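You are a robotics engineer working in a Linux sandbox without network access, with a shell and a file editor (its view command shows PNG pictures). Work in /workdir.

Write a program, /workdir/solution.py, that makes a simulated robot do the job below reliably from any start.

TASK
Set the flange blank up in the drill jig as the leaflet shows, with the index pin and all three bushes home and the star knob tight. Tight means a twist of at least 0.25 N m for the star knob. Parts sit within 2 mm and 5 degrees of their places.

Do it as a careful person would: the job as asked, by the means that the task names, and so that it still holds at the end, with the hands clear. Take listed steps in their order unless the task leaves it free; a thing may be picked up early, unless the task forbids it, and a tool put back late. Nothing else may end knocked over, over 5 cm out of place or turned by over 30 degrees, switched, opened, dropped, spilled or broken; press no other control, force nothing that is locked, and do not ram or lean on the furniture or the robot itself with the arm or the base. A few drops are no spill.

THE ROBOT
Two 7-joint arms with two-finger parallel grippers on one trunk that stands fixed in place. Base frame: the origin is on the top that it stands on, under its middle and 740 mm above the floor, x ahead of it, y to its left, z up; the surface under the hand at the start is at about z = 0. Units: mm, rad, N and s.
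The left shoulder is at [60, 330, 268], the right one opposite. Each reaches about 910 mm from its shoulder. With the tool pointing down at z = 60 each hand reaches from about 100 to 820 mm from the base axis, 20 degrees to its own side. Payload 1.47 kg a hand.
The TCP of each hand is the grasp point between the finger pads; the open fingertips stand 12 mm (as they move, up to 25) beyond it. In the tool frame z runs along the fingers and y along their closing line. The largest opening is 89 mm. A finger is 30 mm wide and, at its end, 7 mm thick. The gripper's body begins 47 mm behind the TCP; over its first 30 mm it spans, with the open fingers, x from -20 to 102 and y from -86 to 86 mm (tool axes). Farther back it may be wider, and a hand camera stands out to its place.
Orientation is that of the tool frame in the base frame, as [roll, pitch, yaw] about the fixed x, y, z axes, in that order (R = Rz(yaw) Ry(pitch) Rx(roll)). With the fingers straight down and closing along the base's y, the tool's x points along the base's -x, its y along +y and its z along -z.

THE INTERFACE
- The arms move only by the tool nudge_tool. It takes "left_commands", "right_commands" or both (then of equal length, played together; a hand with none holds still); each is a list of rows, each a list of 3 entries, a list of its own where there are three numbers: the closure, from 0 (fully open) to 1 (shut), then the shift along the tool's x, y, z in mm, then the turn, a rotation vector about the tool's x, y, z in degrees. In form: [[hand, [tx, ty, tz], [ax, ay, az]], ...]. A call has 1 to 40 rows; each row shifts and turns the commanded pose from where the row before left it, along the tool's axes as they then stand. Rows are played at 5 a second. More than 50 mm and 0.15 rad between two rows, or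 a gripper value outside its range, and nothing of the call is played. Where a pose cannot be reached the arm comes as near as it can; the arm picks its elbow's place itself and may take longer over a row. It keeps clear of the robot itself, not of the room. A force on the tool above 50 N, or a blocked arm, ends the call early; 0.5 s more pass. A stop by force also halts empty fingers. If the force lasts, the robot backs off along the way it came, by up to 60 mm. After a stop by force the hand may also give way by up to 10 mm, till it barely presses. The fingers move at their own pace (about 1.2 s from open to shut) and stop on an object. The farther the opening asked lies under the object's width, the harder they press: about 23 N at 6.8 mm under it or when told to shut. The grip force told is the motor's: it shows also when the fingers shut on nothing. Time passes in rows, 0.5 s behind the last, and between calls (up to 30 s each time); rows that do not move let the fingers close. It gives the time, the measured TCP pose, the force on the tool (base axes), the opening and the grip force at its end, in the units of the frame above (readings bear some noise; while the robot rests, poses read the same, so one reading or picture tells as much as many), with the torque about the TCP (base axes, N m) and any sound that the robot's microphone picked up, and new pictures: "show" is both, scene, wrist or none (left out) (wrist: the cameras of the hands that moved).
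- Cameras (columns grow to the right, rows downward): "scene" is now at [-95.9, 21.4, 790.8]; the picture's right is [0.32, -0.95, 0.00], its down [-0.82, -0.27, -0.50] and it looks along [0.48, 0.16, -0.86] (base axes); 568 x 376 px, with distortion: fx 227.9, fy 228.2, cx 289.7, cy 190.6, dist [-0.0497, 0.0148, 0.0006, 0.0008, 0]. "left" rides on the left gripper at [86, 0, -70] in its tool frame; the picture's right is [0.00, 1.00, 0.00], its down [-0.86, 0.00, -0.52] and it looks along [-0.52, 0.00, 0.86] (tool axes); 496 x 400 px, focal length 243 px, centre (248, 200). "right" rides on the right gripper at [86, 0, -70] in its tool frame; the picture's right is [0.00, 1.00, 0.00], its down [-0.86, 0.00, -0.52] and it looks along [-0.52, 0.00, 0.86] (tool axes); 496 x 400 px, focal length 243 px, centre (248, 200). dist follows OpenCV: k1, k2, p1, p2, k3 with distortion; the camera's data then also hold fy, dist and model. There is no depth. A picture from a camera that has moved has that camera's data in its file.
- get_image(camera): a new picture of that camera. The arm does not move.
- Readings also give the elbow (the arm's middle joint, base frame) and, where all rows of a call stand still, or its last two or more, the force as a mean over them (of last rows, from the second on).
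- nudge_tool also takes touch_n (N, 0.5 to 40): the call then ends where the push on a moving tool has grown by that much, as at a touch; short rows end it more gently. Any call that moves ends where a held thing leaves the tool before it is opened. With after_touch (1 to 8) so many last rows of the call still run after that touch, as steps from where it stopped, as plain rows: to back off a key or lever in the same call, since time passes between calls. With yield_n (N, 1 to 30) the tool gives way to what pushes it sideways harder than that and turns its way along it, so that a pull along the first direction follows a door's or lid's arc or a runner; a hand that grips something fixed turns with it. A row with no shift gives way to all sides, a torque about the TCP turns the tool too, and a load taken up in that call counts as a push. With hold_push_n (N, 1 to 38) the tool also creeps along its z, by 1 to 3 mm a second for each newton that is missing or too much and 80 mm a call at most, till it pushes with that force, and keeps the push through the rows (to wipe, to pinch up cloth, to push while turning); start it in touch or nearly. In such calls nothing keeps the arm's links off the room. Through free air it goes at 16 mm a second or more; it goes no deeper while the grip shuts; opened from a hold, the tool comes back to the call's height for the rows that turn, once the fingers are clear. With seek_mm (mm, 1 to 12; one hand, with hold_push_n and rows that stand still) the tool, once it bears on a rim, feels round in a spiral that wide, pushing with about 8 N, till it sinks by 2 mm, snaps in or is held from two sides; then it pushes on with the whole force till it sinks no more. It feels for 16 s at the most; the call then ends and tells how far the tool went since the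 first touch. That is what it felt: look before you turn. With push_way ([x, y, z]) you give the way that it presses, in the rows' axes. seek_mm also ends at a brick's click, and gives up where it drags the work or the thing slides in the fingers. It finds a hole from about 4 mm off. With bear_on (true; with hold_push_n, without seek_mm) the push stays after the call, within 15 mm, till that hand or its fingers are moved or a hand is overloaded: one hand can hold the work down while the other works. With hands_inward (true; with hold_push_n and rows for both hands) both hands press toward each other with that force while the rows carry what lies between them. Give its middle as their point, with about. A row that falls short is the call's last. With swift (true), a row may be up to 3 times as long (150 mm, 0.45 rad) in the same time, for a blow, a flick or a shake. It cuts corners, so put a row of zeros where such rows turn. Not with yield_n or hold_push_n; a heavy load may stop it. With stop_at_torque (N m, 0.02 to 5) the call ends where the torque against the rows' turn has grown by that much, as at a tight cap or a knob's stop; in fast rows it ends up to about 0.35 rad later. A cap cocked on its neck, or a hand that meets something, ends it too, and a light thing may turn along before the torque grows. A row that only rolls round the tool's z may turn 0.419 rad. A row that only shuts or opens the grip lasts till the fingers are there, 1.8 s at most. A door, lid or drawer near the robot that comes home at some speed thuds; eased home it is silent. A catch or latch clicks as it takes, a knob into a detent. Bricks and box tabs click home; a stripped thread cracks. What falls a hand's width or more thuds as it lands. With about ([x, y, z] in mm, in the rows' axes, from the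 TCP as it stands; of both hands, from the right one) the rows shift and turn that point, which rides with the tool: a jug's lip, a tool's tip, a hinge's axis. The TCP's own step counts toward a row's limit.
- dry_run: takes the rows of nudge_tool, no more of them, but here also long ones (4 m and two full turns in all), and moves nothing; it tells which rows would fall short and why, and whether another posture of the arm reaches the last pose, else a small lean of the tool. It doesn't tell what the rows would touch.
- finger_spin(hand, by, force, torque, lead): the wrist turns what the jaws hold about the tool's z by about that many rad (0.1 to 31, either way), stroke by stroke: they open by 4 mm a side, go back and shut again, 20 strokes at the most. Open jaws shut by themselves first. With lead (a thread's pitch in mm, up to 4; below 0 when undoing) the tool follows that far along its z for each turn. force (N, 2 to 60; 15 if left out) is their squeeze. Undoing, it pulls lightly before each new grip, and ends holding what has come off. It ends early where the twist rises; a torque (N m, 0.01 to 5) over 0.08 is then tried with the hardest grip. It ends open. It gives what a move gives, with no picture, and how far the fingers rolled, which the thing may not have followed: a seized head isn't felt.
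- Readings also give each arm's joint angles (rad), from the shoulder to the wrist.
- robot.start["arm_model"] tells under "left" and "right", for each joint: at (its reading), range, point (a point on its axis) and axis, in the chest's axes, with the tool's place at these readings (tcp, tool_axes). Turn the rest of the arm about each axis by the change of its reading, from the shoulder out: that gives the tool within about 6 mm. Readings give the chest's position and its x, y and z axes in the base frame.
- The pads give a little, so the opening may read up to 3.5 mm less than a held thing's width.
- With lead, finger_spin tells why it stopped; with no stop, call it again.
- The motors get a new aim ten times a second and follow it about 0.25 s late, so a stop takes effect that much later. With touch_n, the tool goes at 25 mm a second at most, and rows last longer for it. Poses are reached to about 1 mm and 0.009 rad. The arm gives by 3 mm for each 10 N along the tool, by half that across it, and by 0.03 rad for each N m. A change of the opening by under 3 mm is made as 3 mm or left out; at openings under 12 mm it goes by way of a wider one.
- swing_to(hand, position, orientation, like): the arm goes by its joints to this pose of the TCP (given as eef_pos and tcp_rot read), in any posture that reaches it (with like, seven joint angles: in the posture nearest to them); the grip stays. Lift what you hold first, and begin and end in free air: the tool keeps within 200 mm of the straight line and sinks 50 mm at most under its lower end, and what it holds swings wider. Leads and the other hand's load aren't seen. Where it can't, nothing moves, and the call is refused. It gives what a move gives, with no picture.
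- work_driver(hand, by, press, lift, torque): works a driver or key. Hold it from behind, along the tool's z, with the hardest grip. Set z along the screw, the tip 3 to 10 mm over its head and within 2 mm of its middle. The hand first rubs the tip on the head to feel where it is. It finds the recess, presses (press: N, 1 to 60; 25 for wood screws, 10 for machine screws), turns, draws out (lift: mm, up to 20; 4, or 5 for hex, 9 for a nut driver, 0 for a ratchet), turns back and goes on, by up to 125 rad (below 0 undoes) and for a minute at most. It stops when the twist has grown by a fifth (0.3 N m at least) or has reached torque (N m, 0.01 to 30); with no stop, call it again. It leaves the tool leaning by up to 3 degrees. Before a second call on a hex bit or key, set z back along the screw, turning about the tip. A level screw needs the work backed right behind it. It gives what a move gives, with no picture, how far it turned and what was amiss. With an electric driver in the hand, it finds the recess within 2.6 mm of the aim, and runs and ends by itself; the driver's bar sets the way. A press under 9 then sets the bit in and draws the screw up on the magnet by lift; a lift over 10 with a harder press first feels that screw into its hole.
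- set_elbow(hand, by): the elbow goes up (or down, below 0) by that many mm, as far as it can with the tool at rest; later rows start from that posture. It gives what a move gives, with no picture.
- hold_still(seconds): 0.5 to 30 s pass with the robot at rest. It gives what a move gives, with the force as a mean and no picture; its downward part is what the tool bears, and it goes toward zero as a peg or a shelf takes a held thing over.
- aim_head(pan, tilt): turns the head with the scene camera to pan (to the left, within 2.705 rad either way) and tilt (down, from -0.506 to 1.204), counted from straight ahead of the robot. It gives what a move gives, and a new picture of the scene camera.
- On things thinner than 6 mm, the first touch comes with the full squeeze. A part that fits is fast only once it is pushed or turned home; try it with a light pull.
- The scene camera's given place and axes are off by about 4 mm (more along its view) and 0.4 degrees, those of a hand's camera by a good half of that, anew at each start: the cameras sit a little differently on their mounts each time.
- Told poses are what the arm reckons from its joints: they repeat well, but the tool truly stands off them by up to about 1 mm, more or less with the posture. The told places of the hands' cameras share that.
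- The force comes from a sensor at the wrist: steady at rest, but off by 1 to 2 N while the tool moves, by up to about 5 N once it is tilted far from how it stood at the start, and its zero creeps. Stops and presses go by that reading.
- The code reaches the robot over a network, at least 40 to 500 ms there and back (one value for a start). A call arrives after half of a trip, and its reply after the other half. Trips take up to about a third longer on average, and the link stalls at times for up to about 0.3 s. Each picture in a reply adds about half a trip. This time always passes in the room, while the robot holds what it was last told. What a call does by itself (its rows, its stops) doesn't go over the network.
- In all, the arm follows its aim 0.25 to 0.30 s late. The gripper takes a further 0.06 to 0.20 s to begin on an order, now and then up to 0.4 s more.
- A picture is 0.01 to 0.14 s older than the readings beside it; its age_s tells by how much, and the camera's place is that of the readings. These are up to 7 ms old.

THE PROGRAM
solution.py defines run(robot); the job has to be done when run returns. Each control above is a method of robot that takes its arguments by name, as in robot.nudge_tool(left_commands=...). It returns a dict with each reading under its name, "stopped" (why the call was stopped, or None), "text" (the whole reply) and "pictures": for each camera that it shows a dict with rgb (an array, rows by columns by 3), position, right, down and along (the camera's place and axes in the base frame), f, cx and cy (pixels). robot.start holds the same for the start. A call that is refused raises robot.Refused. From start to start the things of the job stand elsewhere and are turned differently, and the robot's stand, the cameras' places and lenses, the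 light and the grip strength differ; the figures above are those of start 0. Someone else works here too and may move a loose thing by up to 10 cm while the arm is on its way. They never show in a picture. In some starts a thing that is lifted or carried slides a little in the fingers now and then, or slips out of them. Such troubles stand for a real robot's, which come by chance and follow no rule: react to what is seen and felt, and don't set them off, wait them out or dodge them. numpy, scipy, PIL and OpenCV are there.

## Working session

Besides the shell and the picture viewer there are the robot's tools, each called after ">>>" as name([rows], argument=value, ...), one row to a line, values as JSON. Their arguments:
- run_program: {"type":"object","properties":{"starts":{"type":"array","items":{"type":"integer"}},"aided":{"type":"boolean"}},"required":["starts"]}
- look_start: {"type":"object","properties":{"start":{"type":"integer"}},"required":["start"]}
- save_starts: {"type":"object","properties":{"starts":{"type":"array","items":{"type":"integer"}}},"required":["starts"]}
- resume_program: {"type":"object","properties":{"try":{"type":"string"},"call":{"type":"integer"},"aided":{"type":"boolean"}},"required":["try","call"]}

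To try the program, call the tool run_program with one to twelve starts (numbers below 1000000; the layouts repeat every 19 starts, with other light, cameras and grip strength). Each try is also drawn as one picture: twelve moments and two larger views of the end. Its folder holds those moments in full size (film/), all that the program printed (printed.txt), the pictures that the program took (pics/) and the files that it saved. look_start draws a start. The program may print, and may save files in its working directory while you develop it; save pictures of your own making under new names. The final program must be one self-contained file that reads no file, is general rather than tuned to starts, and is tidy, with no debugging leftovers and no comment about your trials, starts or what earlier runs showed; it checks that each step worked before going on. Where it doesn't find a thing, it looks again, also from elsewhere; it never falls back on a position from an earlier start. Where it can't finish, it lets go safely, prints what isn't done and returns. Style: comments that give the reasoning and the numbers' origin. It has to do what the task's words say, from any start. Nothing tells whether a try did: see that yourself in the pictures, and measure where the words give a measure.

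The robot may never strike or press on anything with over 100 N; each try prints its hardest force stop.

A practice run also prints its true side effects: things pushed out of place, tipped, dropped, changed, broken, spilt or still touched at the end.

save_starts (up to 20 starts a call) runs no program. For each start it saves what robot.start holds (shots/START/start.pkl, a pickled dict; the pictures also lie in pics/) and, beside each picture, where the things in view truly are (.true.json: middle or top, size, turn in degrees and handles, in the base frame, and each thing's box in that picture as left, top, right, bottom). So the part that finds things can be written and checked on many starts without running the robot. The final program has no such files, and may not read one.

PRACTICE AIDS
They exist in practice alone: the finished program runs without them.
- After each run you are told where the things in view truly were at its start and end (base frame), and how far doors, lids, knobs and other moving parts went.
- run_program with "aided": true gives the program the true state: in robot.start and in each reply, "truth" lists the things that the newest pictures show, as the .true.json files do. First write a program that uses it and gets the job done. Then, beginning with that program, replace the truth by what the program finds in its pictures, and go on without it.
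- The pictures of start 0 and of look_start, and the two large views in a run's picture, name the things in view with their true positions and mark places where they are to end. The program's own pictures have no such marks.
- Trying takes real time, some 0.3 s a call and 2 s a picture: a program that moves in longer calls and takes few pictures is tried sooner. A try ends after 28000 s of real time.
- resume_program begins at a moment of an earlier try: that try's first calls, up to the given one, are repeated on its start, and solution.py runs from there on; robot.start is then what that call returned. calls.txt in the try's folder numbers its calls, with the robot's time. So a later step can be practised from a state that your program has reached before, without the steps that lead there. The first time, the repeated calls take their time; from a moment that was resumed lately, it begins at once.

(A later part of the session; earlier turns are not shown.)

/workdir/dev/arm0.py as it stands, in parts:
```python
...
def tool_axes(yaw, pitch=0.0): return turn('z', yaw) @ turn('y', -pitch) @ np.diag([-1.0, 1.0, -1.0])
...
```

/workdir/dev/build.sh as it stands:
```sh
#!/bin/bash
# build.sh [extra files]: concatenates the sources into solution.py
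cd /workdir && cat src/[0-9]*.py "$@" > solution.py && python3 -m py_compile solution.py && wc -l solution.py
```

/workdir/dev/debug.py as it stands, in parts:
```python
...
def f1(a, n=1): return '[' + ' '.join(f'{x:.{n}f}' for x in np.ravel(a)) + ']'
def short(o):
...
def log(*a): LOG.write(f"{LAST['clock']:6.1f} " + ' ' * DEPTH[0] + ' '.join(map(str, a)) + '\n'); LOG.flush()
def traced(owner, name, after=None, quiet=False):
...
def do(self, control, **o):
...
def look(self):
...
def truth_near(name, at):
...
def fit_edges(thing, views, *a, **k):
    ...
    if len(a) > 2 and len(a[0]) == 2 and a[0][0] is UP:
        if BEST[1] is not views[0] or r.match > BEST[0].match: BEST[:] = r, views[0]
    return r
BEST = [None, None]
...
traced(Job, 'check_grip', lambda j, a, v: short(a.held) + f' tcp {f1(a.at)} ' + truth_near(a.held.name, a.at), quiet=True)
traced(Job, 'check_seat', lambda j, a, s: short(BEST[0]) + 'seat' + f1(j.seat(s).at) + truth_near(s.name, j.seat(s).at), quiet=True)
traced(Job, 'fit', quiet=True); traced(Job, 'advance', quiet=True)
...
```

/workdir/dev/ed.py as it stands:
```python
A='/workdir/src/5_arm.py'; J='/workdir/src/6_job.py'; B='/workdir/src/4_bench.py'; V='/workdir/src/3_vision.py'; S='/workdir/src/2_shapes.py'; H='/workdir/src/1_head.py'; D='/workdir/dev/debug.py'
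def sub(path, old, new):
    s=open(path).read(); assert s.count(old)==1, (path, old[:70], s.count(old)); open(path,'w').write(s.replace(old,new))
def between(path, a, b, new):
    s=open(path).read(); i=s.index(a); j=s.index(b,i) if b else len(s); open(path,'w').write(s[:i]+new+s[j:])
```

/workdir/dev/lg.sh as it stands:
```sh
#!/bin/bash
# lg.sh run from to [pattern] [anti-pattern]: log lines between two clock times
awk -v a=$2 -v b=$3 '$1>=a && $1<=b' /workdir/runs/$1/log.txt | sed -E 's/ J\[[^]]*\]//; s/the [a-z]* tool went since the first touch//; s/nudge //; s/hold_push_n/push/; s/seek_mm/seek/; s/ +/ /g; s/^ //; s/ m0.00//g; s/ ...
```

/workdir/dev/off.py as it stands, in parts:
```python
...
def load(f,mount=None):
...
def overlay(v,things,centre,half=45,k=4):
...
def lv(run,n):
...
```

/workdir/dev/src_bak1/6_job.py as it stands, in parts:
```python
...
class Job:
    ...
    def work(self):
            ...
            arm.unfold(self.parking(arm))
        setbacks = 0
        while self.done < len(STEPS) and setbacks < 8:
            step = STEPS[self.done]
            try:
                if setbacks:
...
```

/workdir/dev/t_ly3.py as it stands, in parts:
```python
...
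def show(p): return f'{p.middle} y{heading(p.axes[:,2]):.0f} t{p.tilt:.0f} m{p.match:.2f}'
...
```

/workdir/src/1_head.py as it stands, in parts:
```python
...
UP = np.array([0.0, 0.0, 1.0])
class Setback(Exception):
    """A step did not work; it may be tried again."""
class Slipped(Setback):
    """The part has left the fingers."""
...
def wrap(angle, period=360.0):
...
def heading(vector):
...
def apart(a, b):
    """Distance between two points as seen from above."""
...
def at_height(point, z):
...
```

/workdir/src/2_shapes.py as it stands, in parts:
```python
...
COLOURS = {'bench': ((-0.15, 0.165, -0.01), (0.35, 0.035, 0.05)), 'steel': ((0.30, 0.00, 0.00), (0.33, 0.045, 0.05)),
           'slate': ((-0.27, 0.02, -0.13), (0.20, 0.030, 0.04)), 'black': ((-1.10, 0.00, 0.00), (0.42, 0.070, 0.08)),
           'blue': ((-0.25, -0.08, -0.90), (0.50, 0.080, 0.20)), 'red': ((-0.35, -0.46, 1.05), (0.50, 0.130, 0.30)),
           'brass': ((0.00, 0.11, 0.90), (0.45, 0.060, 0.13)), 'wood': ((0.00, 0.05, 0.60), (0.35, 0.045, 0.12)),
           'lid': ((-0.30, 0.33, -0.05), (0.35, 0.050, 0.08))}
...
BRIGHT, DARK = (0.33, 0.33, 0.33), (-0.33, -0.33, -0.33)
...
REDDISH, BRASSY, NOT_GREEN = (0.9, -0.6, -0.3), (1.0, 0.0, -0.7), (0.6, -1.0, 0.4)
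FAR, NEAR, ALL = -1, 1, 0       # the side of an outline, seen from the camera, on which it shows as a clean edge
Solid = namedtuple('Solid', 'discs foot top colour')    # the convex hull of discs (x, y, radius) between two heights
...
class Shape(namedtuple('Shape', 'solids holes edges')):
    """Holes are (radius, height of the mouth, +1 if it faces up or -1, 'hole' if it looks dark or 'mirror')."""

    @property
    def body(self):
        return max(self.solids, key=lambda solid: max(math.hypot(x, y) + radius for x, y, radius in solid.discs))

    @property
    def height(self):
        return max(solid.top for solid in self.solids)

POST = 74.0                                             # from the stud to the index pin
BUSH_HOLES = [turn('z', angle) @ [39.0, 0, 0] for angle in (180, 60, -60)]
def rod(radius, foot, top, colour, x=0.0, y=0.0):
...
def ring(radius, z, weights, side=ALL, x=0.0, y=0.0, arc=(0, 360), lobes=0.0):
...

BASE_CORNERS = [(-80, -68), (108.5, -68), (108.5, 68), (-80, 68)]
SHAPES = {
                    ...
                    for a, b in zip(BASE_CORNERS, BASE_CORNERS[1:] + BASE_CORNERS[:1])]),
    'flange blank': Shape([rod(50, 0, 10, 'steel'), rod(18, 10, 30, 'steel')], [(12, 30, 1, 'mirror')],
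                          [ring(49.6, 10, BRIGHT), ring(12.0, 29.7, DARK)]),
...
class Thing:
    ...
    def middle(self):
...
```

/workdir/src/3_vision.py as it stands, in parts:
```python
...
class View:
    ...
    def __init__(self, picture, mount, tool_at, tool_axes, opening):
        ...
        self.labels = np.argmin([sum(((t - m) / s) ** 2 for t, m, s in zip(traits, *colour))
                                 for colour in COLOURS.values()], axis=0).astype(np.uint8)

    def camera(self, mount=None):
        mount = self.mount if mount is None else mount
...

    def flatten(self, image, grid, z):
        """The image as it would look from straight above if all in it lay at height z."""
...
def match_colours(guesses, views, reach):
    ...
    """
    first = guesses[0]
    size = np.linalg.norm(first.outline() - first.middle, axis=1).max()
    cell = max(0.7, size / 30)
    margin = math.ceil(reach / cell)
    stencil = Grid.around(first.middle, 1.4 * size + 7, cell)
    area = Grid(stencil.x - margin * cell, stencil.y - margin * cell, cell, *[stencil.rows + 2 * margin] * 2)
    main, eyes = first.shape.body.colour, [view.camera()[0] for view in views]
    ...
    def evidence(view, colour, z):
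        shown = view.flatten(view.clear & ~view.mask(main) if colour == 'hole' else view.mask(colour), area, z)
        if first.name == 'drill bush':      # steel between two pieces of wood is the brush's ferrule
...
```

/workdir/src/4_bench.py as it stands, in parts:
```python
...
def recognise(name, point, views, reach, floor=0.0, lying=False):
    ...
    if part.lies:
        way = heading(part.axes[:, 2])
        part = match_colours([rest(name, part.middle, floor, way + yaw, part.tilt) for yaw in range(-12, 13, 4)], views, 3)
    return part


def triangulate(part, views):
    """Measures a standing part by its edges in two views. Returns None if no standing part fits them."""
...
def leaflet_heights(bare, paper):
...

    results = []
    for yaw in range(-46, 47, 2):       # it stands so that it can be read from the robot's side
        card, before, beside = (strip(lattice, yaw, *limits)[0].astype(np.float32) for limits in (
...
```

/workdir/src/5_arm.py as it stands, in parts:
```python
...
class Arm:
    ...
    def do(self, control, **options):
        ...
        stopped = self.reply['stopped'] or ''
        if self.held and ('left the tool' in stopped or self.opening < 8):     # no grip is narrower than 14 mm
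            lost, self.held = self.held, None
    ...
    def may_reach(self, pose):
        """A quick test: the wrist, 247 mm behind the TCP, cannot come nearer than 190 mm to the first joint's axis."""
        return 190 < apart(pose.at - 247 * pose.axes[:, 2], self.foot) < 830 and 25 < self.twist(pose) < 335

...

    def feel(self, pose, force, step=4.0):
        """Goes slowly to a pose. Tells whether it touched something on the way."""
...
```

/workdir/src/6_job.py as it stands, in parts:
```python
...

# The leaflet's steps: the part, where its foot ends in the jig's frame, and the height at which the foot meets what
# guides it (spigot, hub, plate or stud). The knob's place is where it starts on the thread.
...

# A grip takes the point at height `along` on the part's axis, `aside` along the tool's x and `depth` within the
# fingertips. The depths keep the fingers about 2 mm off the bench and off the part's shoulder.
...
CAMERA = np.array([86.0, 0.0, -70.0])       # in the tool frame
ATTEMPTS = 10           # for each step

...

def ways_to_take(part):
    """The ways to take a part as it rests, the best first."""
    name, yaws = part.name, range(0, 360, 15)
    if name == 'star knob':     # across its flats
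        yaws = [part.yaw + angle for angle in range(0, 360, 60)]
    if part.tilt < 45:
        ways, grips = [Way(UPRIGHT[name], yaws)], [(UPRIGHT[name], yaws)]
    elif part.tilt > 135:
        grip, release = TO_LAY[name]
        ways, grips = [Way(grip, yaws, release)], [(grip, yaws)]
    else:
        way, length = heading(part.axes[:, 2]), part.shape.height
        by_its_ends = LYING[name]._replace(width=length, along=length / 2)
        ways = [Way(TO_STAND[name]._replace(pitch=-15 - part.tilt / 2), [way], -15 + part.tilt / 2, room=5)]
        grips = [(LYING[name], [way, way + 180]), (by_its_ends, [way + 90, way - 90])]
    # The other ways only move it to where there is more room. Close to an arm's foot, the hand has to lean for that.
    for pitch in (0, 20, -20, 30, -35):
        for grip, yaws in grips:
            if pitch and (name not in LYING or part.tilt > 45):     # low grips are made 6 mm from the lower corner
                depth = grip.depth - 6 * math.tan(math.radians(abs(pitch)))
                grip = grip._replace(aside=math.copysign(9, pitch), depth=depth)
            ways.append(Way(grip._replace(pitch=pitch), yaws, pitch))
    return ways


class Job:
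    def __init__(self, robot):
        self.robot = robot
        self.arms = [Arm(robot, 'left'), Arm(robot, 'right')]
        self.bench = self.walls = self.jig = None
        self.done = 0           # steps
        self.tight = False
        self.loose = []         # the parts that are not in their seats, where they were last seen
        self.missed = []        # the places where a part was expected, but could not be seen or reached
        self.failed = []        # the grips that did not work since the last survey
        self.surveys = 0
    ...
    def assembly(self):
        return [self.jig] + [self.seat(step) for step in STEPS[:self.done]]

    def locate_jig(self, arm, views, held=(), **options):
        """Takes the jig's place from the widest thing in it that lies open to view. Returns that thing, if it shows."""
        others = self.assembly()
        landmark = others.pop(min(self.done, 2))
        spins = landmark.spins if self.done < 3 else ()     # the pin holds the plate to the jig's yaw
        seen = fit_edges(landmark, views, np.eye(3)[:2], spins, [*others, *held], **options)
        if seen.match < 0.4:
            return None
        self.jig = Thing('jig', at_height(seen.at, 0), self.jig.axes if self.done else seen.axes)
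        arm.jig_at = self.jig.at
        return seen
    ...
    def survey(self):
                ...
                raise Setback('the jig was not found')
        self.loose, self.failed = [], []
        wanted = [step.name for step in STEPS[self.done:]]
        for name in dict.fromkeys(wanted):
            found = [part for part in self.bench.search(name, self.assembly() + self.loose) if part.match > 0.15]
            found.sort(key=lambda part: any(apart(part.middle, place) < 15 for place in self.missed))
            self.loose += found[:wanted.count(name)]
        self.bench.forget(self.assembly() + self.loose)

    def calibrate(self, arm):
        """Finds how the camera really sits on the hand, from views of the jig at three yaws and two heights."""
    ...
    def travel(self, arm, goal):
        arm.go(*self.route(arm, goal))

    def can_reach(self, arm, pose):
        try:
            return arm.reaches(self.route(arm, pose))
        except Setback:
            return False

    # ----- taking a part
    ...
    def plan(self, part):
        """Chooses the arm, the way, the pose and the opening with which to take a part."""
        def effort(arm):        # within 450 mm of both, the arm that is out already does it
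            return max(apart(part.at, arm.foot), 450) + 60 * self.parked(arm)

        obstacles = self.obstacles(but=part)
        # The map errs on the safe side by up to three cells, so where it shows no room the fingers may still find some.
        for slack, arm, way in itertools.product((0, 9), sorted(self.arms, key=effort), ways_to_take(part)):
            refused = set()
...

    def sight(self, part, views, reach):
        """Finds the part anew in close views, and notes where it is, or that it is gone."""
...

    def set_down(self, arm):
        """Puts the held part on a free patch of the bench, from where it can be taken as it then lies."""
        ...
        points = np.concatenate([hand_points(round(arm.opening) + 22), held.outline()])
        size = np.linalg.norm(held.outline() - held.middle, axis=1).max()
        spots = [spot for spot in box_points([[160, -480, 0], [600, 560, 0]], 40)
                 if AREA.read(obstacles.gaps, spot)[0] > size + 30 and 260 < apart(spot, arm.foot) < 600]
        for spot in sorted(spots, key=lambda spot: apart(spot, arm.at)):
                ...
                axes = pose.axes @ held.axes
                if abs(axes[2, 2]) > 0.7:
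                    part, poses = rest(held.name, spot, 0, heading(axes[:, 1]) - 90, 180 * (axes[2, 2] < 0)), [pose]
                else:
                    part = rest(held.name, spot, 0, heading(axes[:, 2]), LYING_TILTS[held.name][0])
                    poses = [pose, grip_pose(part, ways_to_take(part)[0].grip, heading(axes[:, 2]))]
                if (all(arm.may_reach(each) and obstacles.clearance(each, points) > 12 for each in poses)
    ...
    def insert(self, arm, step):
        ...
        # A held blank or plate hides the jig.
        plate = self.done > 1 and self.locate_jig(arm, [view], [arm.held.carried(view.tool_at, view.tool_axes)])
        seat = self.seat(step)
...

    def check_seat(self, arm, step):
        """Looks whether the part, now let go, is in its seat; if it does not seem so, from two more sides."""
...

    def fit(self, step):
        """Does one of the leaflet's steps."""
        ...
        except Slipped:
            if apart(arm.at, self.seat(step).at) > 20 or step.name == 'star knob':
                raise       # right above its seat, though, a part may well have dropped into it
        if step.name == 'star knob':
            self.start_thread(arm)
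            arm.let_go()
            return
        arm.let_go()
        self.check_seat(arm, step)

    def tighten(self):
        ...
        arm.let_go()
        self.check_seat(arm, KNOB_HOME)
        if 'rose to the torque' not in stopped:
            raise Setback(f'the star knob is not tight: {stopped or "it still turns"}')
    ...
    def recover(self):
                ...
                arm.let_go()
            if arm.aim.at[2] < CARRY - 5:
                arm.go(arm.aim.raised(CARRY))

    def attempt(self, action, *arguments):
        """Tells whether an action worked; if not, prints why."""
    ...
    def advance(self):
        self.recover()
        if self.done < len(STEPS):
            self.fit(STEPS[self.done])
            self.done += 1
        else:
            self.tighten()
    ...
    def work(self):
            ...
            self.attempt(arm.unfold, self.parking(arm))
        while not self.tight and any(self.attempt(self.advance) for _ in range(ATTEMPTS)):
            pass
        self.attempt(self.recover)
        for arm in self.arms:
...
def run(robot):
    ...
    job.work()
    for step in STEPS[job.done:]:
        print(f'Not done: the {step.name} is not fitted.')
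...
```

```bash
cd /workdir && rm -rf dev/src_bak2 && cp -r src dev/src_bak2 && cat > /tmp/e.py <<'E'
exec(open('/workdir/dev/ed.py').read())
# ---------------- shapes
between(S,"BASE_CORNERS = ","    'flange blank': Shape(",'''BASE_CORNERS = np.array([(-80, -68), (108.5, -68), (108.5, 68), (-80, 68)])
BOLTS = BASE_CORNERS - 12 * np.sign(BASE_CORNERS)
SHAPES = {
    'jig': Shape([Solid([(x, y, 8) for x, y in BASE_CORNERS - 8 * np.sign(BASE_CORNERS)], 0, 16, 'slate'),
                  rod(32, 16, 26, 'steel'), rod(12, 16, 35.5, 'steel', x=POST), rod(12, 26, 46, 'steel'),
                  rod(5, 46, 82, 'steel'), *[rod(8.5, 16, 22, 'steel', x, y) for x, y in BOLTS]], [],
                 [ring(31.8, 25.5, BRIGHT), ring(11.8, 35.2, BRIGHT, x=POST), ring(5.3, 35.2, DARK, x=POST)]
                 + [straight(0.9 * a + 0.1 * b, 0.1 * a + 0.9 * b, 15, NOT_GREEN, FAR)
                    for a, b in zip(BASE_CORNERS, np.roll(BASE_CORNERS, -1, axis=0))]),
''')
sub(S,'''    @property
    def lies(self):''','''    @property
    def lean(self):
        """The heading towards which it is tilted."""
        return heading(self.axes[:, 2])

    @property
    def lies(self):''')
sub(S,'''    @property
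    def floor(self):''','''    @property
    def size(self):
        """How far it reaches from its middle."""
        return np.linalg.norm(self.outline() - self.middle, axis=1).max()

    @property
    def floor(self):''')
# ---------------- vision
sub(V,'''                                 for colour in COLOURS.values()], axis=0).astype(np.uint8)
''','''                                 for colour in COLOURS.values()], axis=0).astype(np.uint8)
        self.tops = np.zeros(light.shape, np.float32)       # the heights of the known things in the picture
''')
sub(V,'''    def flatten(self, image, grid, z):''','''    def allow_for(self, things, sought):
        """Notes where known things show. Those of the same colour as the sought part are left out of the picture."""
        names, expected = list(COLOURS), np.zeros_like(self.labels)
        solids = [(np.concatenate(thing.rims(solid)), solid.colour) for thing in things for solid in thing.shape.solids]
        for points, colour in sorted(solids, key=lambda solid: solid[0][:, 2].max()):
            fill_hull(self.tops, self.project(points), float(points[:, 2].max()))
            fill_hull(expected, self.project(points), names.index(colour))
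        # In shade the jig's base is as dark as the knob, but its red is a tenth weaker than its blue.
        base = (expected == names.index('slate')) & (self.rgb[..., 0] < 0.97 * self.rgb[..., 2])
        self.labels[base & self.mask('black')] = names.index('slate')
        alike = np.isin(expected, [names.index(solid.colour) for solid in SHAPES[sought].solids])
        self.clear &= cv2.dilate(alike.astype(np.uint8), disc(3)) == 0

    def flatten(self, image, grid, z):''')
sub(V,'''    first = guesses[0]
    size = np.linalg.norm(first.outline() - first.middle, axis=1).max()
    cell = max(0.7, size / 30)
    margin = math.ceil(reach / cell)
    stencil = Grid.around(first.middle, 1.4 * size + 7, cell)
''','''    first = guesses[0]
    cell = max(0.7, first.size / 30)
    margin = math.ceil(reach / cell)
    stencil = Grid.around(first.middle, 1.4 * first.size + 7, cell)
''')
between(V,"        shown = view.flatten(view.clear & ~view.mask(main)","    results = []\n    for guess in guesses:",'''        seen = view.clear & (view.mask(main) | (view.tops <= z))        # a higher thing may stand before it
        shown = view.flatten(seen & ~view.mask(main) if colour == 'hole' else seen & view.mask(colour), area, z)
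        if first.name == 'drill bush':      # steel between two pieces of wood is the brush's ferrule
            wood = np.argwhere(cv2.erode(view.flatten(view.mask('wood'), area, z), disc(2 / cell)) > 0.5)
            if len(wood):
                fill_hull(shown, wood[:, ::-1], 0)
        if colour == 'steel' != main:       # anything as pale but twice as wide is not the pin's shank
            shown -= cv2.morphologyEx(shown, cv2.MORPH_OPEN, disc(10 / cell))
        return shown, view.flatten(seen, area, z)

''')
# ---------------- bench
sub(B,"        way = heading(part.axes[:, 2])\n        part = match_colours([rest(name, part.middle, floor, way + yaw, part.tilt) for yaw in range(-12, 13, 4)], views, 3)\n",
"        guesses = [rest(name, part.middle, floor, part.lean + yaw, part.tilt) for yaw in range(-12, 13, 4)]\n        part = match_colours(guesses, views, 3)\n")
sub(B,'''def triangulate(part, views):''','''def find_askew(name, point, views, reach):
    """The part near a point in whatever attitude, as when it has fallen on to other things or leans against them."""
    def turned(part, spin=(0, 0, 0), rise=0):
        moved = part.moved(0, spin)
        return moved.moved(part.middle - moved.middle + rise * UP)

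    # It is where the views agree on a patch of its colour and size.
    part, area = Thing(name, [0, 0, 0]), Grid.around(point, reach, 2)
    patches = []
    for z in range(5, 100, 5):
        votes = sum(view.flatten(view.mask(part.shape.body.colour), area, z) for view in views)
        spots = np.subtract(*[cv2.GaussianBlur(votes, (0, 0), k * part.size / area.cell) for k in (0.4, 1.2)])
        _, strength, _, cell = cv2.minMaxLoc(spots)
        patches.append((strength, area.point(*cell) + z * UP))
    part = part.moved(max(patches, key=lambda patch: patch[0])[1] - part.middle)
    rises = (-12, -4, 4)        # the patch is mostly its upper side
    if name == 'jig plate':
        part = match_colours([turned(part, yaw * UP, rise) for yaw in YAWS[name] for rise in rises], views, 25)
    steepest = 180 if name in LYING_TILTS else 90 if name == 'clamp washer' else 45
    tilts = [0 * UP] + [tilt * axis for tilt in range(22, steepest + 1, 22) for axis in CIRCLE[::2]]
    part = match_colours([turned(part, tilt, rise) for tilt in tilts for rise in rises], views, 0.7 * part.size)
    for step in (15, 15, 8, 8, 8, 4, 4, 4, 2, 2):       # degrees, or thirds of a millimetre
        steps = (step, -step)
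        guesses = [turned(part, each * axis) for axis in [*part.axes.T[:2], *part.spins] for each in steps]
        part = match_colours([part, *guesses, *[turned(part, rise=each / 3) for each in steps]], views, 4)
    return part


def triangulate(part, views):''')
# ---------------- arm
sub(A,'''        """A quick test: the wrist, 247 mm behind the TCP, cannot come nearer than 190 mm to the first joint's axis."""
        return 190 <''','''        """A quick test. With the wrist, 247 mm behind the TCP, at 200 mm from the foot, the elbow is fully folded."""
        return 212 <''')
sub(A,'''    def feel(self, pose, force, step=4.0):''','''    def raise_elbow(self):
        """Left to itself, the elbow wanders round and down from its 560 mm, till a joint is at its limit."""
        if self.reply[self.side + '_elbow'][2] < 460:
            self.do('set_elbow', hand=self.side, by=300)
            self.take_stock()

    def feel(self, pose, force, step=4.0):''')
sub(A,"self.opening < 8):     # no grip is narrower than 14 mm","self.opening < 4):")
# ---------------- job
between(J,"# The leaflet's steps:","# A grip takes the point",'''# The leaflet's steps: the part, where its foot ends in the jig's frame, the height at which the foot meets what guides
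# it (spigot, hub, plate or stud), and how far from its place it may seem to be. The washer and the knob get more for
# their play on the stud, which a camera that looks down at 25 degrees takes for twice as much in height.
Step = namedtuple('Step', 'name place entry tolerance', defaults=[2])
BLANK, PLATE, PIN = Step('flange blank', (0, 0, 26), 46), Step('jig plate', (0, 0, 36), 56), Step('index pin', (POST, 0, 22), 48)
BUSHES = [Step('drill bush', (x, y, 37), 48) for x, y, _ in BUSH_HOLES]
WASHER = Step('clamp washer', (0, 0, 62), 82, 4)
KNOB = Step('star knob', (0, 0, 80), 82, 4)         # started on the thread
KNOB_HOME = KNOB._replace(place=(0, 0, 71))         # screwed down on the washer
STEPS = [BLANK, PLATE, PIN, *BUSHES, WASHER, KNOB]

''')
between(J,"def ways_to_take(part):","class Job:",'''def ways_to_take(part):
    """The ways to take a part as it rests, the best first."""
    name, yaws, lean = part.name, range(0, 360, 15), part.lean
    if name == 'star knob':     # across its flats
        yaws = [part.yaw + angle for angle in range(0, 360, 60)]
    if part.tilt < ASKEW:
        ways, grips = [Way(UPRIGHT[name], yaws)], [(UPRIGHT[name], yaws)]
    elif part.tilt < 45 or name not in LYING:       # the hand leans with it
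        ways, grips = [], [(UPRIGHT[name]._replace(pitch=-part.tilt), [lean]),
                           (UPRIGHT[name]._replace(pitch=part.tilt), [lean + 180])]
        grips += [(UPRIGHT[name], yaws)] * (part.tilt < 25)         # or the jaws set it straight
    elif part.tilt > 135:
        grip, release = TO_LAY[name]
        ways, grips = [Way(grip, yaws, release)], [(grip._replace(pitch=0), yaws)]
    else:
        by_its_ends = LYING[name]._replace(width=part.shape.height, along=part.shape.height / 2)
        ways = [Way(TO_STAND[name]._replace(pitch=-15 - part.tilt / 2), [lean], -15 + part.tilt / 2, room=5)]
        grips = [(LYING[name], [lean, lean + 180]), (by_its_ends, [lean + 90, lean - 90])]
    # The other ways only move it to where there is more room. Close to an arm's foot, the hand has to lean for that.
    for pitch in (0, 20, -20, 30, -35):
        for grip, yaws in grips:
            if pitch and (name not in LYING or part.tilt > 45):     # low grips are made 6 mm from the lower corner
                depth = grip.depth - 6 * math.tan(math.radians(abs(pitch)))
                grip = grip._replace(aside=math.copysign(9, pitch), depth=depth)
            ways.append(Way(grip._replace(pitch=grip.pitch + pitch), yaws, pitch))
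    return [way for way in ways if -61 < way.grip.pitch < 31]


''')
sub(J,"ATTEMPTS = 10 ","ASKEW = 6               # a standing part that is tilted by less is taken as if it were level\nATTEMPTS = 10 ")
sub(J,'''        self.done = 0           # steps
''','''        self.todo = list(STEPS)
''')
sub(J,'''        self.failed = []        # the grips''','''        self.doubts = []        # the places where the next part may lie askew
        self.failed = []        # the grips''')
sub(J,"for step in STEPS[:self.done]]","for step in STEPS if step not in self.todo]")
between(J,"        others = self.assembly()\n        landmark","        arm.jig_at = self.jig.at",'''        others = self.assembly()
        landmark = others.pop(min(len(others) - 1, 2))
        spins = landmark.spins if PIN in self.todo else ()      # the pin holds the plate to the jig's yaw
        seen = fit_edges(landmark, views, np.eye(3)[:2], spins, [*others, *held], **options)
        if seen.match < 0.4:
            return None
        self.jig = Thing('jig', at_height(seen.at, 0), seen.axes if BLANK in self.todo else self.jig.axes)
''')
between(J,"        self.loose, self.failed = [], []","        self.bench.forget(",'''        self.loose, self.failed = [], []
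        wanted = [step.name for step in self.todo]
        for name in dict.fromkeys(wanted):
            found = [part for part in self.bench.search(name, self.assembly() + self.loose) if part.match > 0.15]
            missed = [part for part in found if any(apart(part.middle, place) < 15 for place in self.missed)]
            self.loose += [part for part in found if part not in missed][:wanted.count(name)]
            if name == wanted[0] and len(found) - len(missed) < wanted.count(name):     # it may have fallen on the jig
                self.doubts = [self.jig.at, *[part.middle for part in missed]]
''')
sub(J,'''    def calibrate(self, arm):''','''    def views_round(self, arm, point):
        """Pictures of a place from as many of four sides as the hand can get to, taken one by one as they are needed."""
        for twist in sorted((40, 130, 220, 310), reverse=arm.twist(arm.aim) > 180):
            pose = pose_with(at_height(point, CARRY), [-30, 0, 0], arm.facing(point, twist).yaw)    # before the fingers
            if arm.may_reach(pose) and self.walls.clearance(pose, hand_points(89)) > 10 and self.can_reach(arm, pose):
                arm.closure = 0
                self.travel(arm, pose)
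                yield arm.look()

    def examine(self, name, point):
        """Looks for a part in any attitude within 130 mm of a point, which takes in all of the jig."""
        known = [thing for thing in self.assembly() + self.loose if apart(thing.at, point) < 220]
        views = []
        for arm in sorted(self.arms, key=lambda arm: (apart(point, arm.foot) < 250, self.effort(arm, point))):
            if len(views) < 3:
                self.make_room(arm)
                views += self.views_round(arm, point)
        for view in views:
            view.allow_for(known, name)
        part = find_askew(name, point, views, 130) if len(views) > 1 else None
        if not part or part.match < 0.3 or AREA.read(self.bench.barred, part.middle):
            return None
        self.bench.forget([part])
        self.loose.append(part)
        return part

    def calibrate(self, arm):''')
sub(J,'''        arm.go(*self.route(arm, goal))
''','''        arm.go(*self.route(arm, goal))
        if goal.at[2] >= CARRY:
            arm.raise_elbow()

    def effort(self, arm, point):
        """Which arm is to go to a place: within 450 mm of both, the one that is out already."""
        return max(apart(point, arm.foot), 450) + 60 * self.parked(arm)
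''')
sub(J,'''        def effort(arm):        # within 450 mm of both, the arm that is out already does it
            return max(apart(part.at, arm.foot), 450) + 60 * self.parked(arm)

        obstacles = self.obstacles(but=part)
''','''        obstacles, arms = self.obstacles(but=part), sorted(self.arms, key=lambda arm: self.effort(arm, part.at))
''')
sub(J,"sorted(self.arms, key=effort), ways_to_take(part))","arms, ways_to_take(part))")
between(J,"    def sight(self, part, views, reach):","    def set_down(self, arm):",'''    def sight(self, part, views):
        """Finds the part anew in one or two close views, and notes where it is, or that it is gone or in doubt."""
        self.loose.remove(part)
        if len(views) == 1:
            seen = recognise(part.name, part.middle, views, 40, part.floor)
        else:       # a knob that seemed to lie may still turn out to stand on its head
            seen = triangulate(part, views) if not part.lies or part.name == 'star knob' else None
            if not seen and part.lies:
                seen = recognise(part.name, part.middle, views, 8, part.floor, lying=True)
        if not seen:
            self.doubts.append(part.middle)
            raise Setback(f'the {part.name} does not stand as it did')
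        if seen.match < 0.2:
            self.missed.append(part.middle)
            raise Setback(f'the {part.name} is not where it was')
        self.loose.append(seen)
        return seen

    def hover(self, arm, part, pose):
        arm.go(pose.raised(part.outline()[:, 2].max() + 42), step=30)       # the fingertips stay 17 mm above the part

    def approach(self, arm, part, pose):
        """Comes down to just above the part, looking at it twice on the way. Returns it as now seen."""
        views = [arm.look()]
        seen = self.sight(part, views)
        if apart(seen.middle, part.middle) > 12:
            return seen
        higher = max(part, seen, key=lambda thing: thing.outline()[:, 2].max())
        self.hover(arm, higher, pose.shifted(at_height(seen.middle - part.middle, 0)))
        return self.sight(seen, [*views, arm.look()])

    def pick(self, arm, part, way):
        """Grips the part with the hand that is just above it."""
        yaw, grip = arm.aim.yaw, way.grip
        if part.lies:
            yaw += wrap(part.lean - yaw, 90)
        elif part.name == 'star knob' and len(way.yaws) > 1:
            yaw += wrap(part.yaw - yaw, 60)
        pose = grip_pose(part, grip, yaw)
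        # Until the grip has worked, it counts as failed, and the part's place as doubtful.
        self.loose.remove(part)
        self.failed.append(pose)
        self.doubts.append(part.middle)
        arm.go(pose._replace(at=at_height(pose.at, arm.aim.at[2] - 10)))
        arm.feel(pose, 6)
        if arm.at[2] > pose.at[2] + 3 + 2 * (part.tilt > ASKEW):
            raise Setback(f'the fingers did not get down to the {part.name}')
        arm.grip(0)
        arm.take_stock()
        if not -5 < arm.opening - grip.width < 4.5:
            raise Setback(f'the fingers did not get the {part.name}')
        if part.floor > 3 or ASKEW < part.tilt < 45:        # it may be wedged; 25 N is thrice the blank's weight
            if arm.feel(arm.aim.shifted(25 * UP), 25):
                raise Setback(f'the {part.name} does not come free')
            part = part.moved(25 * UP)
        arm.held, arm.release = part.relative(arm.at, arm.axes), way.release or 0
        arm.held.at[1] -= arm.held.place(grip.along * UP)[1]        # the jaws centre it
        self.failed.pop()
        self.doubts.clear()

    def find(self, name):
        """The part of this name that is to be taken next, and whether it has just been examined from all sides."""
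        if not self.doubts and name not in [part.name for part in self.loose]:
            self.survey()
        while self.doubts:
            if part := self.examine(name, self.doubts.pop(0)):
                return part, True
        parts = [part for part in self.loose if part.name == name]
        if not parts:
            raise Setback(f'the {name} was not found')
        return max(parts, key=lambda part: (part.tilt < 45, part.match)), False

    def fetch(self, name):
        """Gets a part upright into a hand that points down, if need be by way of the bench. Returns that arm."""
        for _ in range(8):
            part, examined = self.find(name)
            arm, way, pose, opening = self.plan(part)
            if not arm.mount.any():
                self.calibrate(arm)
                self.doubts += [self.loose.pop().middle] if examined else []
                continue
            arm.closure = 1 - opening / 89
            self.travel(arm, pose.raised(CARRY))
            if examined:
                self.hover(arm, part, pose)
            seen = part if examined else self.approach(arm, part, pose)
            if np.linalg.norm(seen.middle - part.middle) < 12 and seen.axes[:, 2] @ part.axes[:, 2] > 0.9:
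                self.pick(arm, seen, way)
                if way.release is None:
                    return arm
                self.set_down(arm)
        raise Setback(f'the {name} could not be taken')

''')
sub(J,"        size = np.linalg.norm(held.outline() - held.middle, axis=1).max()\n","")
sub(J,"> size + 30 and","> held.size + 30 and")
sub(J,"                if abs(axes[2, 2]) > 0.7:\n","                if abs(axes[2, 2]) > 0.7 or held.name not in LYING:\n")
sub(J,"        plate = self.done > 1 and self.locate_jig","        plate = PLATE not in self.todo and self.locate_jig")
between(J,"    def check_seat(self, arm, step):","    def fit(self, step):",'''    def is_home(self, view, step):
        seat = self.seat(step)
        others = [thing for thing in self.assembly() if thing.name != step.name or apart(thing.at, seat.at) > 1]
        guesses = [seat.moved(z * UP, yaw * UP) for z in np.arange(0, step.entry - step.place[2], 4)
                   for yaw in (YAWS[step.name] if step is KNOB_HOME else [0])]
        seen = max((fit_edges(guess, [view], [UP, view.tool_axes[:, 1]], seat.spins, others) for guess in guesses),
                   key=lambda fit: fit.match)
        askew = abs(wrap(seen.yaw - seat.yaw)) if step is PLATE else 0
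        return seen.match > 0.4 and np.linalg.norm(seen.at - seat.at) < step.tolerance and askew < 2.5

    def check(self, arm, step):
        """Looks whether the part just let go is home, and the pin and bushes still are; if need be, from all sides.

        Those that are not go back on the list.
        """
        unseen = [step] + [each for each in (PIN, *BUSHES) if each not in self.todo]
        for view in itertools.chain([arm.look()], self.views_round(arm, self.jig.at)):
            if PLATE not in self.todo:
                self.locate_jig(arm, [view], [self.seat(step)])
            unseen = [each for each in unseen if not self.is_home(view, each)]
            if not unseen:
                break
        self.todo = [each for each in STEPS if each in unseen or each in self.todo and each is not step]
        if unseen:
            self.doubts = [self.jig.at] if self.todo else []
            raise Setback(f'the {unseen[0].name} is not home')

''')
sub(J,'''        if step.name == 'star knob':
            self.start_thread(arm)
            arm.let_go()
            return
        arm.let_go()
        self.check_seat(arm, step)
''','''        if step is KNOB:
            self.start_thread(arm)
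            arm.let_go()
            self.todo.remove(KNOB)
        else:
            arm.let_go()
            self.check(arm, step)
''')
sub(J,"> 20 or step.name == 'star knob':","> 20 or step is KNOB:")
sub(J,"        self.check_seat(arm, KNOB_HOME)\n","        self.check(arm, KNOB_HOME)\n")
sub(J,'''        if self.done < len(STEPS):
            self.fit(STEPS[self.done])
            self.done += 1
''','''        if self.todo:
            self.fit(self.todo[0])
''')
sub(J,"for step in STEPS[job.done:]:","for step in job.todo:")
sub(J,'''            if arm.aim.at[2] < CARRY - 5:
                arm.go(arm.aim.raised(CARRY))
''','''            if arm.aim.at[2] < CARRY - 5:
                arm.go(arm.aim.raised(CARRY))
                arm.raise_elbow()
''')
sub(J,"grip_pose(part, ways_to_take(part)[0].grip, heading(axes[:, 2]))]","grip_pose(part, ways_to_take(part)[0].grip, part.lean)]")
# ---------------- debug
sub(D,"traced(Job, 'check_seat', lambda j, a, s: short(BEST[0]) + 'seat' + f1(j.seat(s).at) + truth_near(s.name, j.seat(s).at), quiet=True)",
"traced(Job, 'is_home', lambda j, v, s: short(BEST[0]) + 'off' + f1(BEST[0].at - j.seat(s).at) + truth_near(s.name, j.seat(s).at), quiet=True); traced(Job, 'check', quiet=True)\n"
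"_fa = find_askew\ndef find_askew(name, point, views, reach):\n    r = _fa(name, point, views, reach); log('askew', short(views), short(r), 'mid', f1(r.middle), f'lean{r.lean:.0f} floor{r.floor:.0f}', truth_near(name, r.middle))\n    pickle.dump((name, point, [v.number for v in views], [(t.name, t.at, t.axes) for t in JOB[0].assembly() + JOB[0].loose if apart(t.at, point) < 220]), open(f'x{views[0].number:03d}.pkl', 'wb')); return r\n"
"JOB = [None]; _init = Job.__init__\ndef init(self, robot): _init(self, robot); JOB[0] = self\nJob.__init__ = init; traced(Job, 'examine')")
sub(D,"        if BEST[1] is not views[0] or r.match > BEST[0].match: BEST[:] = r, views[0]","        key = (views[0].number, thing.name, tuple(np.round(thing.at[:2], 3)))\n        if BEST[1] != key or r.match > BEST[0].match: BEST[:] = r, key")
E
python3 /tmp/e.py && grep -n "self.done\|check_seat" src/*.py; dev/build.sh dev/debug.py
```

```text
1544 solution.py
```

```bash
cd /workdir && cat > /tmp/e.py <<'E'
exec(open('/workdir/dev/ed.py').read())
between(J,"        if part.floor > 3 or ASKEW","    def find(self, name):",'''        arm.held, arm.release = part.relative(arm.at, arm.axes), way.release or 0
        arm.held.at[1] -= arm.held.place(grip.along * UP)[1]        # the jaws centre it
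        # Off the bare bench it may be wedged, so the first pull is limited to thrice the blank's weight.
        if part.outline()[:, 2].max() > part.shape.height + 3 and arm.feel(arm.aim.shifted(25 * UP), 25):
            arm.let_go()
            raise Setback(f'the {part.name} does not come free')
        self.failed.pop()
        self.doubts.clear()

''')
sub(J,'''            if not arm.mount.any():
                self.calibrate(arm)
                self.doubts += [self.loose.pop().middle] if examined else []
                continue
''','''            if not examined and not arm.mount.any():
                self.calibrate(arm)
                continue
''')
sub(J,"                if way.release is None:\n                    return arm","                if way.release is None and not examined:\n                    return arm")
sub(J,"ATTEMPTS = 10           # for each step","SETBACKS = 25           # then the job is given up")
sub(J,'''        while not self.tight and any(self.attempt(self.advance) for _ in range(ATTEMPTS)):
            pass
''','''        setbacks = 0
        while not self.tight and setbacks < SETBACKS:
            setbacks += not self.attempt(self.advance)
''')
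sub(J,"key=lambda arm: (apart(point, arm.foot) < 250, self.effort(arm, point))):","key=lambda arm: (not arm.mount.any(), self.effort(arm, point))):")
E
python3 /tmp/e.py; cat > dev/drop2.py <<'E'

_insert = Job.insert; DROPPED = set(); RNG = []
def insert(self, arm, step):
    if not RNG: RNG.append(np.random.default_rng(int(abs(self.robot.start['left_eef_pos'][0]) * 10)))
    if step not in DROPPED:
        DROPPED.add(step); rng = RNG[0]
        spot = self.jig.place([rng.uniform(-60, 85), rng.uniform(-55, 55), CARRY])
        self.travel(arm, arm.facing(spot, arm.twist(arm.aim)))
        arm.held = None; arm.grip(85); arm.play(arm.still(5)); arm.look(); log('#### DROPPED', step.name, f1((spot - self.jig.at) @ self.jig.axes, 0), truth_near(step.name, spot))
        arm.go(arm.aim.shifted(arm.aim.axes[:, 0] * 100 * (apart(arm.at, self.seat(step).at) < 22) * 0.45))
        raise Slipped('dropped on purpose')
    return _insert(self, arm, step)
Job.insert = insert
SETBACKS = 30
E
dev/build.sh dev/debug.py dev/drop2.py
```

```text
1558 solution.py
```

>>> run_program(starts=[34,49], aided=true)

```text
start 34: the program ran to its end; ended at 1024 s after 669 calls; force stops 0; side effects: none; picture: runs/025_start34/film.png
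truly, at the start (base frame, mm): flange blank middle [262.0, 220.0, 15.0], turned 22.0 degrees; jig plate middle [452.0, 268.0, 13.0], turned -50.0 degrees; drill bush middle [238.0, -99.0, 12.0], turned 74.0 degrees; drill bush middle [244.0, 44.0, 12.0], turned -62.0 degrees; drill bush middle [385.0, -92.0, 12.0], turned -30.0 degrees; index pin middle [475.0, -29.0, 22.0], turned 71.0 degrees; star knob middle [264.0, -11.0, 14.0], turned -160.0 degrees; bush block middle [460.0, -220.0, 11.0], turned -90.0 degrees; flange jig leaflet middle [660.0, 81.0, 133.0], turned -91.0 degrees
truly, at the end (base frame, mm): flange blank middle [390.0, 50.0, 41.0], turned 17.0 degrees; jig plate middle [268.0, 156.0, 13.0], turned -84.0 degrees; drill bush middle [238.0, -99.0, 12.0], turned 74.0 degrees; drill bush middle [210.0, 206.0, 9.0], turned -113.0 degrees; drill bush middle [385.0, -92.0, 12.0], turned -30.0 degrees; star knob middle [170.0, 141.0, 16.0], turned 8.0 degrees
Setback: dropped on purpose.
Setback: the flange blank does not stand as it did.
Setback: dropped on purpose.
Setback: the fingers did not get the jig plate.
Setback: the fingers did not get down to the jig plate.
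Setback: the fingers did not get down to the jig plate.
Setback: the fingers did not get down to the jig plate.
Setback: the fingers did not get down to the jig plate.
Setback: the fingers did not get the jig plate.
Setback: the fingers did not get down to the jig plate.
Setback: the fingers did not get the jig plate.
Setback: the fingers did not get the jig plate.
Setback: the fingers did not get the jig plate.
Setback: the fingers did not get the jig plate.
Setback: the fingers did not get the jig plate.
Setback: the fingers did not get the jig plate.
Setback: the fingers did not get the jig plate.
Setback: the fingers did not get the jig plate.
Setback: the fingers did not get the jig plate.
Setback: the fingers did not get the jig plate.
Setback: the fingers did not get the jig plate.
Setback: the fingers did not get the jig plate.
Setback: the fingers did not get the jig plate.
Setback: the fingers did not get the jig plate.
Setback: the fingers did not get the jig plate.
Setback: the fingers did not get the jig plate.
Setback: the fingers did not get the jig plate.
Setback: the fingers did not get the jig plate.
Setback: the fingers did not get the jig plate.
Setback: the fingers did not get the jig plate.
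Not done: the jig plate is not fitted.
Not done: the index pin is not fitted.
Not done: the drill bush is not fitted.
Not done: the drill bush is not fitted.
Not done: the drill bush is not fitted.
Not done: the clamp washer is not fitted.
Not done: the star knob is not fitted.
Not done: the star knob is not tight.
clock 1023.5

start 49: the program ran to its end; ended at 971 s after 548 calls; force stops 0; side effects: none; picture: runs/025_start49/film.png
truly, at the start (base frame, mm): flange blank middle [274.0, 479.0, 15.0], turned -41.0 degrees; jig plate middle [433.0, 437.0, 13.0], turned -90.0 degrees; drill bush middle [494.0, -90.0, 12.0], turned -36.0 degrees; drill bush middle [482.0, 108.0, 12.0], turned 27.0 degrees; clamp washer middle [267.0, 10.0, 5.0], turned -71.0 degrees; star knob middle [247.0, 281.0, 14.0], turned -111.0 degrees; bush block middle [410.0, -70.0, 11.0], turned -90.0 degrees; flange jig leaflet middle [622.0, 210.0, 133.0], turned -91.0 degrees; sealed tin middle [650.0, -330.0, 35.0], turned -102.0 degrees; chip brush middle [638.0, 675.0, 6.0], turned -72.0 degrees
truly, at the end (base frame, mm): flange blank middle [340.0, 200.0, 41.0], turned 158.0 degrees; jig plate middle [463.0, 93.0, 20.0], turned -77.0 degrees; drill bush middle [494.0, -90.0, 12.0], turned -36.0 degrees; drill bush middle [518.0, 98.0, 12.0], turned 16.0 degrees; clamp washer middle [269.0, 3.0, 5.0], turned -73.0 degrees
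Setback: dropped on purpose.
Setback: the flange blank does not stand as it did.
Setback: dropped on purpose.
Setback: the jig plate does not stand as it did.
Setback: the fingers did not get down to the jig plate.
Setback: the fingers did not get down to the jig plate.
Setback: the fingers did not get down to the jig plate.
Setback: the fingers did not get down to the jig plate.
Setback: the fingers did not get down to the jig plate.
Setback: the fingers did not get down to the jig plate.
Setback: the fingers did not get down to the jig plate.
Setback: the fingers did not get down to the jig plate.
Setback: the fingers did not get down to the jig plate.
Setback: the fingers did not get down to the jig plate.
Setback: the fingers did not get down to the jig plate.
Setback: the fingers did not get down to the jig plate.
Setback: the fingers did not get down to the jig plate.
Setback: the fingers did not get down to the jig plate.
Setback: the fingers did not get down to the jig plate.
Setback: the fingers did not get down to the jig plate.
Setback: the fingers did not get down to the jig plate.
Setback: the fingers did not get down to the jig plate.
Setback: the fingers did not get down to the jig plate.
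Setback: the fingers did not get down to the jig plate.
Setback: the fingers did not get down to the jig plate.
Setback: the fingers did not get down to the jig plate.
Setback: the fingers did not get down to the jig plate.
Setback: the fingers did not get down to the jig plate.
Setback: the fingers did not get down to the jig plate.
Setback: the fingers did not get down to the jig plate.
Not done: the jig plate is not fitted.
Not done: the index pin is not fitted.
Not done: the drill bush is not fitted.
Not done: the drill bush is not fitted.
Not done: the drill bush is not fitted.
Not done: the clamp washer is not fitted.
Not done: the star knob is not fitted.
Not done: the star knob is not tight.
clock 970.5
```

```bash
cd /workdir && cat > dev/dl.sh <<'E'
#!/bin/bash
W=${W:-170} N=${N:-60} /workdir/dev/lg.sh $1 ${2:-0} ${3:-9999} 'plan|sight|####|!!|SLIP|askew' | sed -E 's/\| STOP.*/STOP/; s/P\(\[[^]]*\] //; s/= //; s/ cpu[0-9.]+//; s/tcp \[[^]]*\]//; s/([0-9])\.[0-9]([] ])/\1\2/g; s/askew \(v([0-9]+)[^)]*\) <([a-z]+) [^]]*\]/askew \1 <\2/; s/the fingers did not/no/'
E
N=26 dev/dl.sh 025_start34 75; echo; N=22 dev/dl.sh 025_start49 75
```

```text
75 #### DROPPED flange blank [5 -16 150] TRUE [302 37 26] y-8 t14
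76 !! fit dropped on purpose
109 plan (R W(w36 p20 r20) y0 p20) 58) 
126 plan (R W(w36 p0 rNone) y0 p0) 58) 
133 sight <blank [305 39 0] m0.87> TRUE [302 37 26] y-8 t14 
135 !! sight the flange blank does not stand as it did
151 askew 30 <blank y0 t13 m0.96> mid [302 37 24] lean180 floor-2 TRUE [302 37 26] y-8 t14
151 plan (R W(w36 p-13 r0) y-180 p-13) 58) 
176 plan (L W(w36 p0 rNone) y-15 p0) 58) 
182 sight <blank [238 158 0] m0.97> TRUE [238 159 15] y17 t0 
184 sight <blank [237 158 0] m0.93> TRUE [238 159 15] y17 t0 
202 plan (L W(w48 p0 rNone) y30 p0) 70) 
206 sight <plate [440 278 0] y-50 m0.88> TRUE [452 268 13] y-50 t0 
209 sight <plate [440 279 0] y-49 m0.82> TRUE [452 268 13] y-50 t0 
221 #### DROPPED jig plate [63 -48 150] TRUE [192 8 13] y-94 t180
221 !! fit dropped on purpose
252 plan (R W(w48 p0 rNone) y-60 p0) 70) 
258 sight <plate [196 20 0] y-100 m0.90> TRUE [192 8 13] y-94 t180 
260 sight <plate [193 24 13] y-93 m0.64> TRUE [192 8 13] y-94 t180 
260 plan (R W(w48 p0 rNone) y-60 p0) 70) 
263 sight <plate [193 24 13] y-90 m0.88> TRUE [192 8 13] y-94 t180 
265 sight <plate [193 24 13] y-93 m0.65> TRUE [192 8 13] y-94 t180 
270 !! pick no get the jig plate
285 askew 53 <plate y-87 t36 m0.95> mid [188 25 -0] lean43 floor-43 TRUE [192 8 13] y-94 t180
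285 plan (R W(w48 p-16 r20) y43 p-16) 70) 
299 !! pick no get down to the jig plate

82 #### DROPPED flange blank [21 -17 150] TRUE [231 53 20] y-114 t6
82 !! fit dropped on purpose
114 plan (R W(w36 p0 rNone) y0 p0) 58) 
131 plan (R W(w36 p0 rNone) y-180 p0) 58) 
135 sight <blank [229 53 0] m0.94> TRUE [231 53 20] y-114 t6 
137 !! sight the flange blank does not stand as it did
155 askew 30 <blank y0 t5 m0.96> mid [230 53 18] lean135 floor-2 TRUE [231 53 20] y-114 t6
155 plan (R W(w36 p0 rNone) y15 p0) 58) 
173 plan (R W(w36 p0 rNone) y-60 p0) 58) 
175 sight <blank [160 38 0] m0.96> TRUE [161 39 15] y172 t0 
178 sight <blank [159 39 0] m0.92> TRUE [161 39 15] y172 t0 
202 plan (L W(w48 p0 rNone) y45 p0) 70) 
206 sight <plate [434 452 0] y-90 m0.88> TRUE [433 437 13] y-90 t0 
209 sight <plate [433 452 0] y-90 m0.86> TRUE [433 437 13] y-90 t0 
221 #### DROPPED jig plate [67 50 150] TRUE [447 91 27] y-79 t15
221 !! fit dropped on purpose
256 plan (L W(w48 p0 r0) y0 p0) 70) 
262 sight <plate [443 104 0] y-70 m0.88> TRUE [447 91 27] y-79 t15 
264 !! sight the jig plate does not stand as it did
279 askew 51 <plate y-77 t26 m0.95> mid [442 107 -1] lean144 floor-37 TRUE [447 91 27] y-79 t15
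279 plan (L W(w48 p-26 r0) y144 p-26) 70) 
288 !! pick no get down to the jig plate
```

```bash
cd /workdir && cat > dev/t_ask.py <<'E'
exec(open('/workdir/dev/off.py').read())
import os
from multiprocessing import Pool
cv2.setNumThreads(1)
def case(f):
    run=f.split('/')[-2]; name,point,ns,known=pickle.load(open(f,'rb')); vs=[lv(run,n) for n in ns]
    for v in vs: v.allow_for([Thing(*k) for k in known],name)
    return name,point,vs,known
def truth(vs,name,near,known=()):
    T=[t for v in vs for t in v.truth or [] if t['name']==name and not any(k[0]==name and np.linalg.norm(Thing(*k).middle-t['centre'])<4 for k in known)]
    return min(T,key=lambda t:apart(t['centre'],near)) if T else None
def one(f):
    name,point,vs,known=case(f); t0=time.time(); p=find_askew(name,point,vs,130); dt=time.time()-t0; t=truth(vs,name,point,known)
    mid=p.place([16.5,0,13]) if name=='jig plate' else p.middle
    s=f"{f.split('/')[-2][:3]}_{f.split('start')[1][:-4]} {name.split()[-1]} n{len(vs)} m{p.match:.2f} t{p.tilt:.0f} fl{p.floor:.0f} {dt:.0f}s"
    if t: s+=f" | true t{t['tilt']} z{t['centre'][2]:.0f} d{apart(t['centre'],point):.0f} err{(mid-t['centre']).round()}"
    im=np.hstack([overlay(v,[(p,'o')],p.middle,*((100,1) if p.size>40 else (50,2))) for v in vs[:4]]+[np.zeros((200,200,3),np.uint8)]*max(0,4-len(vs)))
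    return s,im
if __name__=='__main__':
    fs=[f for a in sys.argv[1:] for f in sorted(glob.glob(f'/workdir/runs/{a}.pkl'))]
    R=Pool(2).map(one,fs,1)
    for s,_ in R: print(s)
    ims=[im for _,im in R][:8]; ims+=[ims[0]*0]*(len(ims)%2); cv2.imwrite('/workdir/pics/a.png',np.vstack([np.hstack(ims[i:i+2]) for i in range(0,len(ims),2)]))
E
ls runs/025_start49/x*.pkl | head -4; python3 dev/t_ask.py '025_start34/x030' '025_start34/x053' '025_start49/x030' '025_start49/x051'
```

```text
runs/025_start49/x030.pkl
runs/025_start49/x051.pkl
runs/025_start49/x054.pkl
runs/025_start49/x057.pkl
025_34/x030 blank n4 m0.96 t13 fl-2 2s | true t14 z26 d4 err[ 1.  0. -2.]
025_34/x053 plate n3 m0.95 t36 fl-43 2s | true t180 z13 d16 err[-3.  2. -7.]
025_49/x030 blank n4 m0.96 t6 fl-2 2s | true t6 z20 d1 err[-1. -0. -2.]
025_49/x051 plate n3 m0.95 t26 fl-37 2s | true t15 z27 d14 err[ -2.   2. -23.]
```

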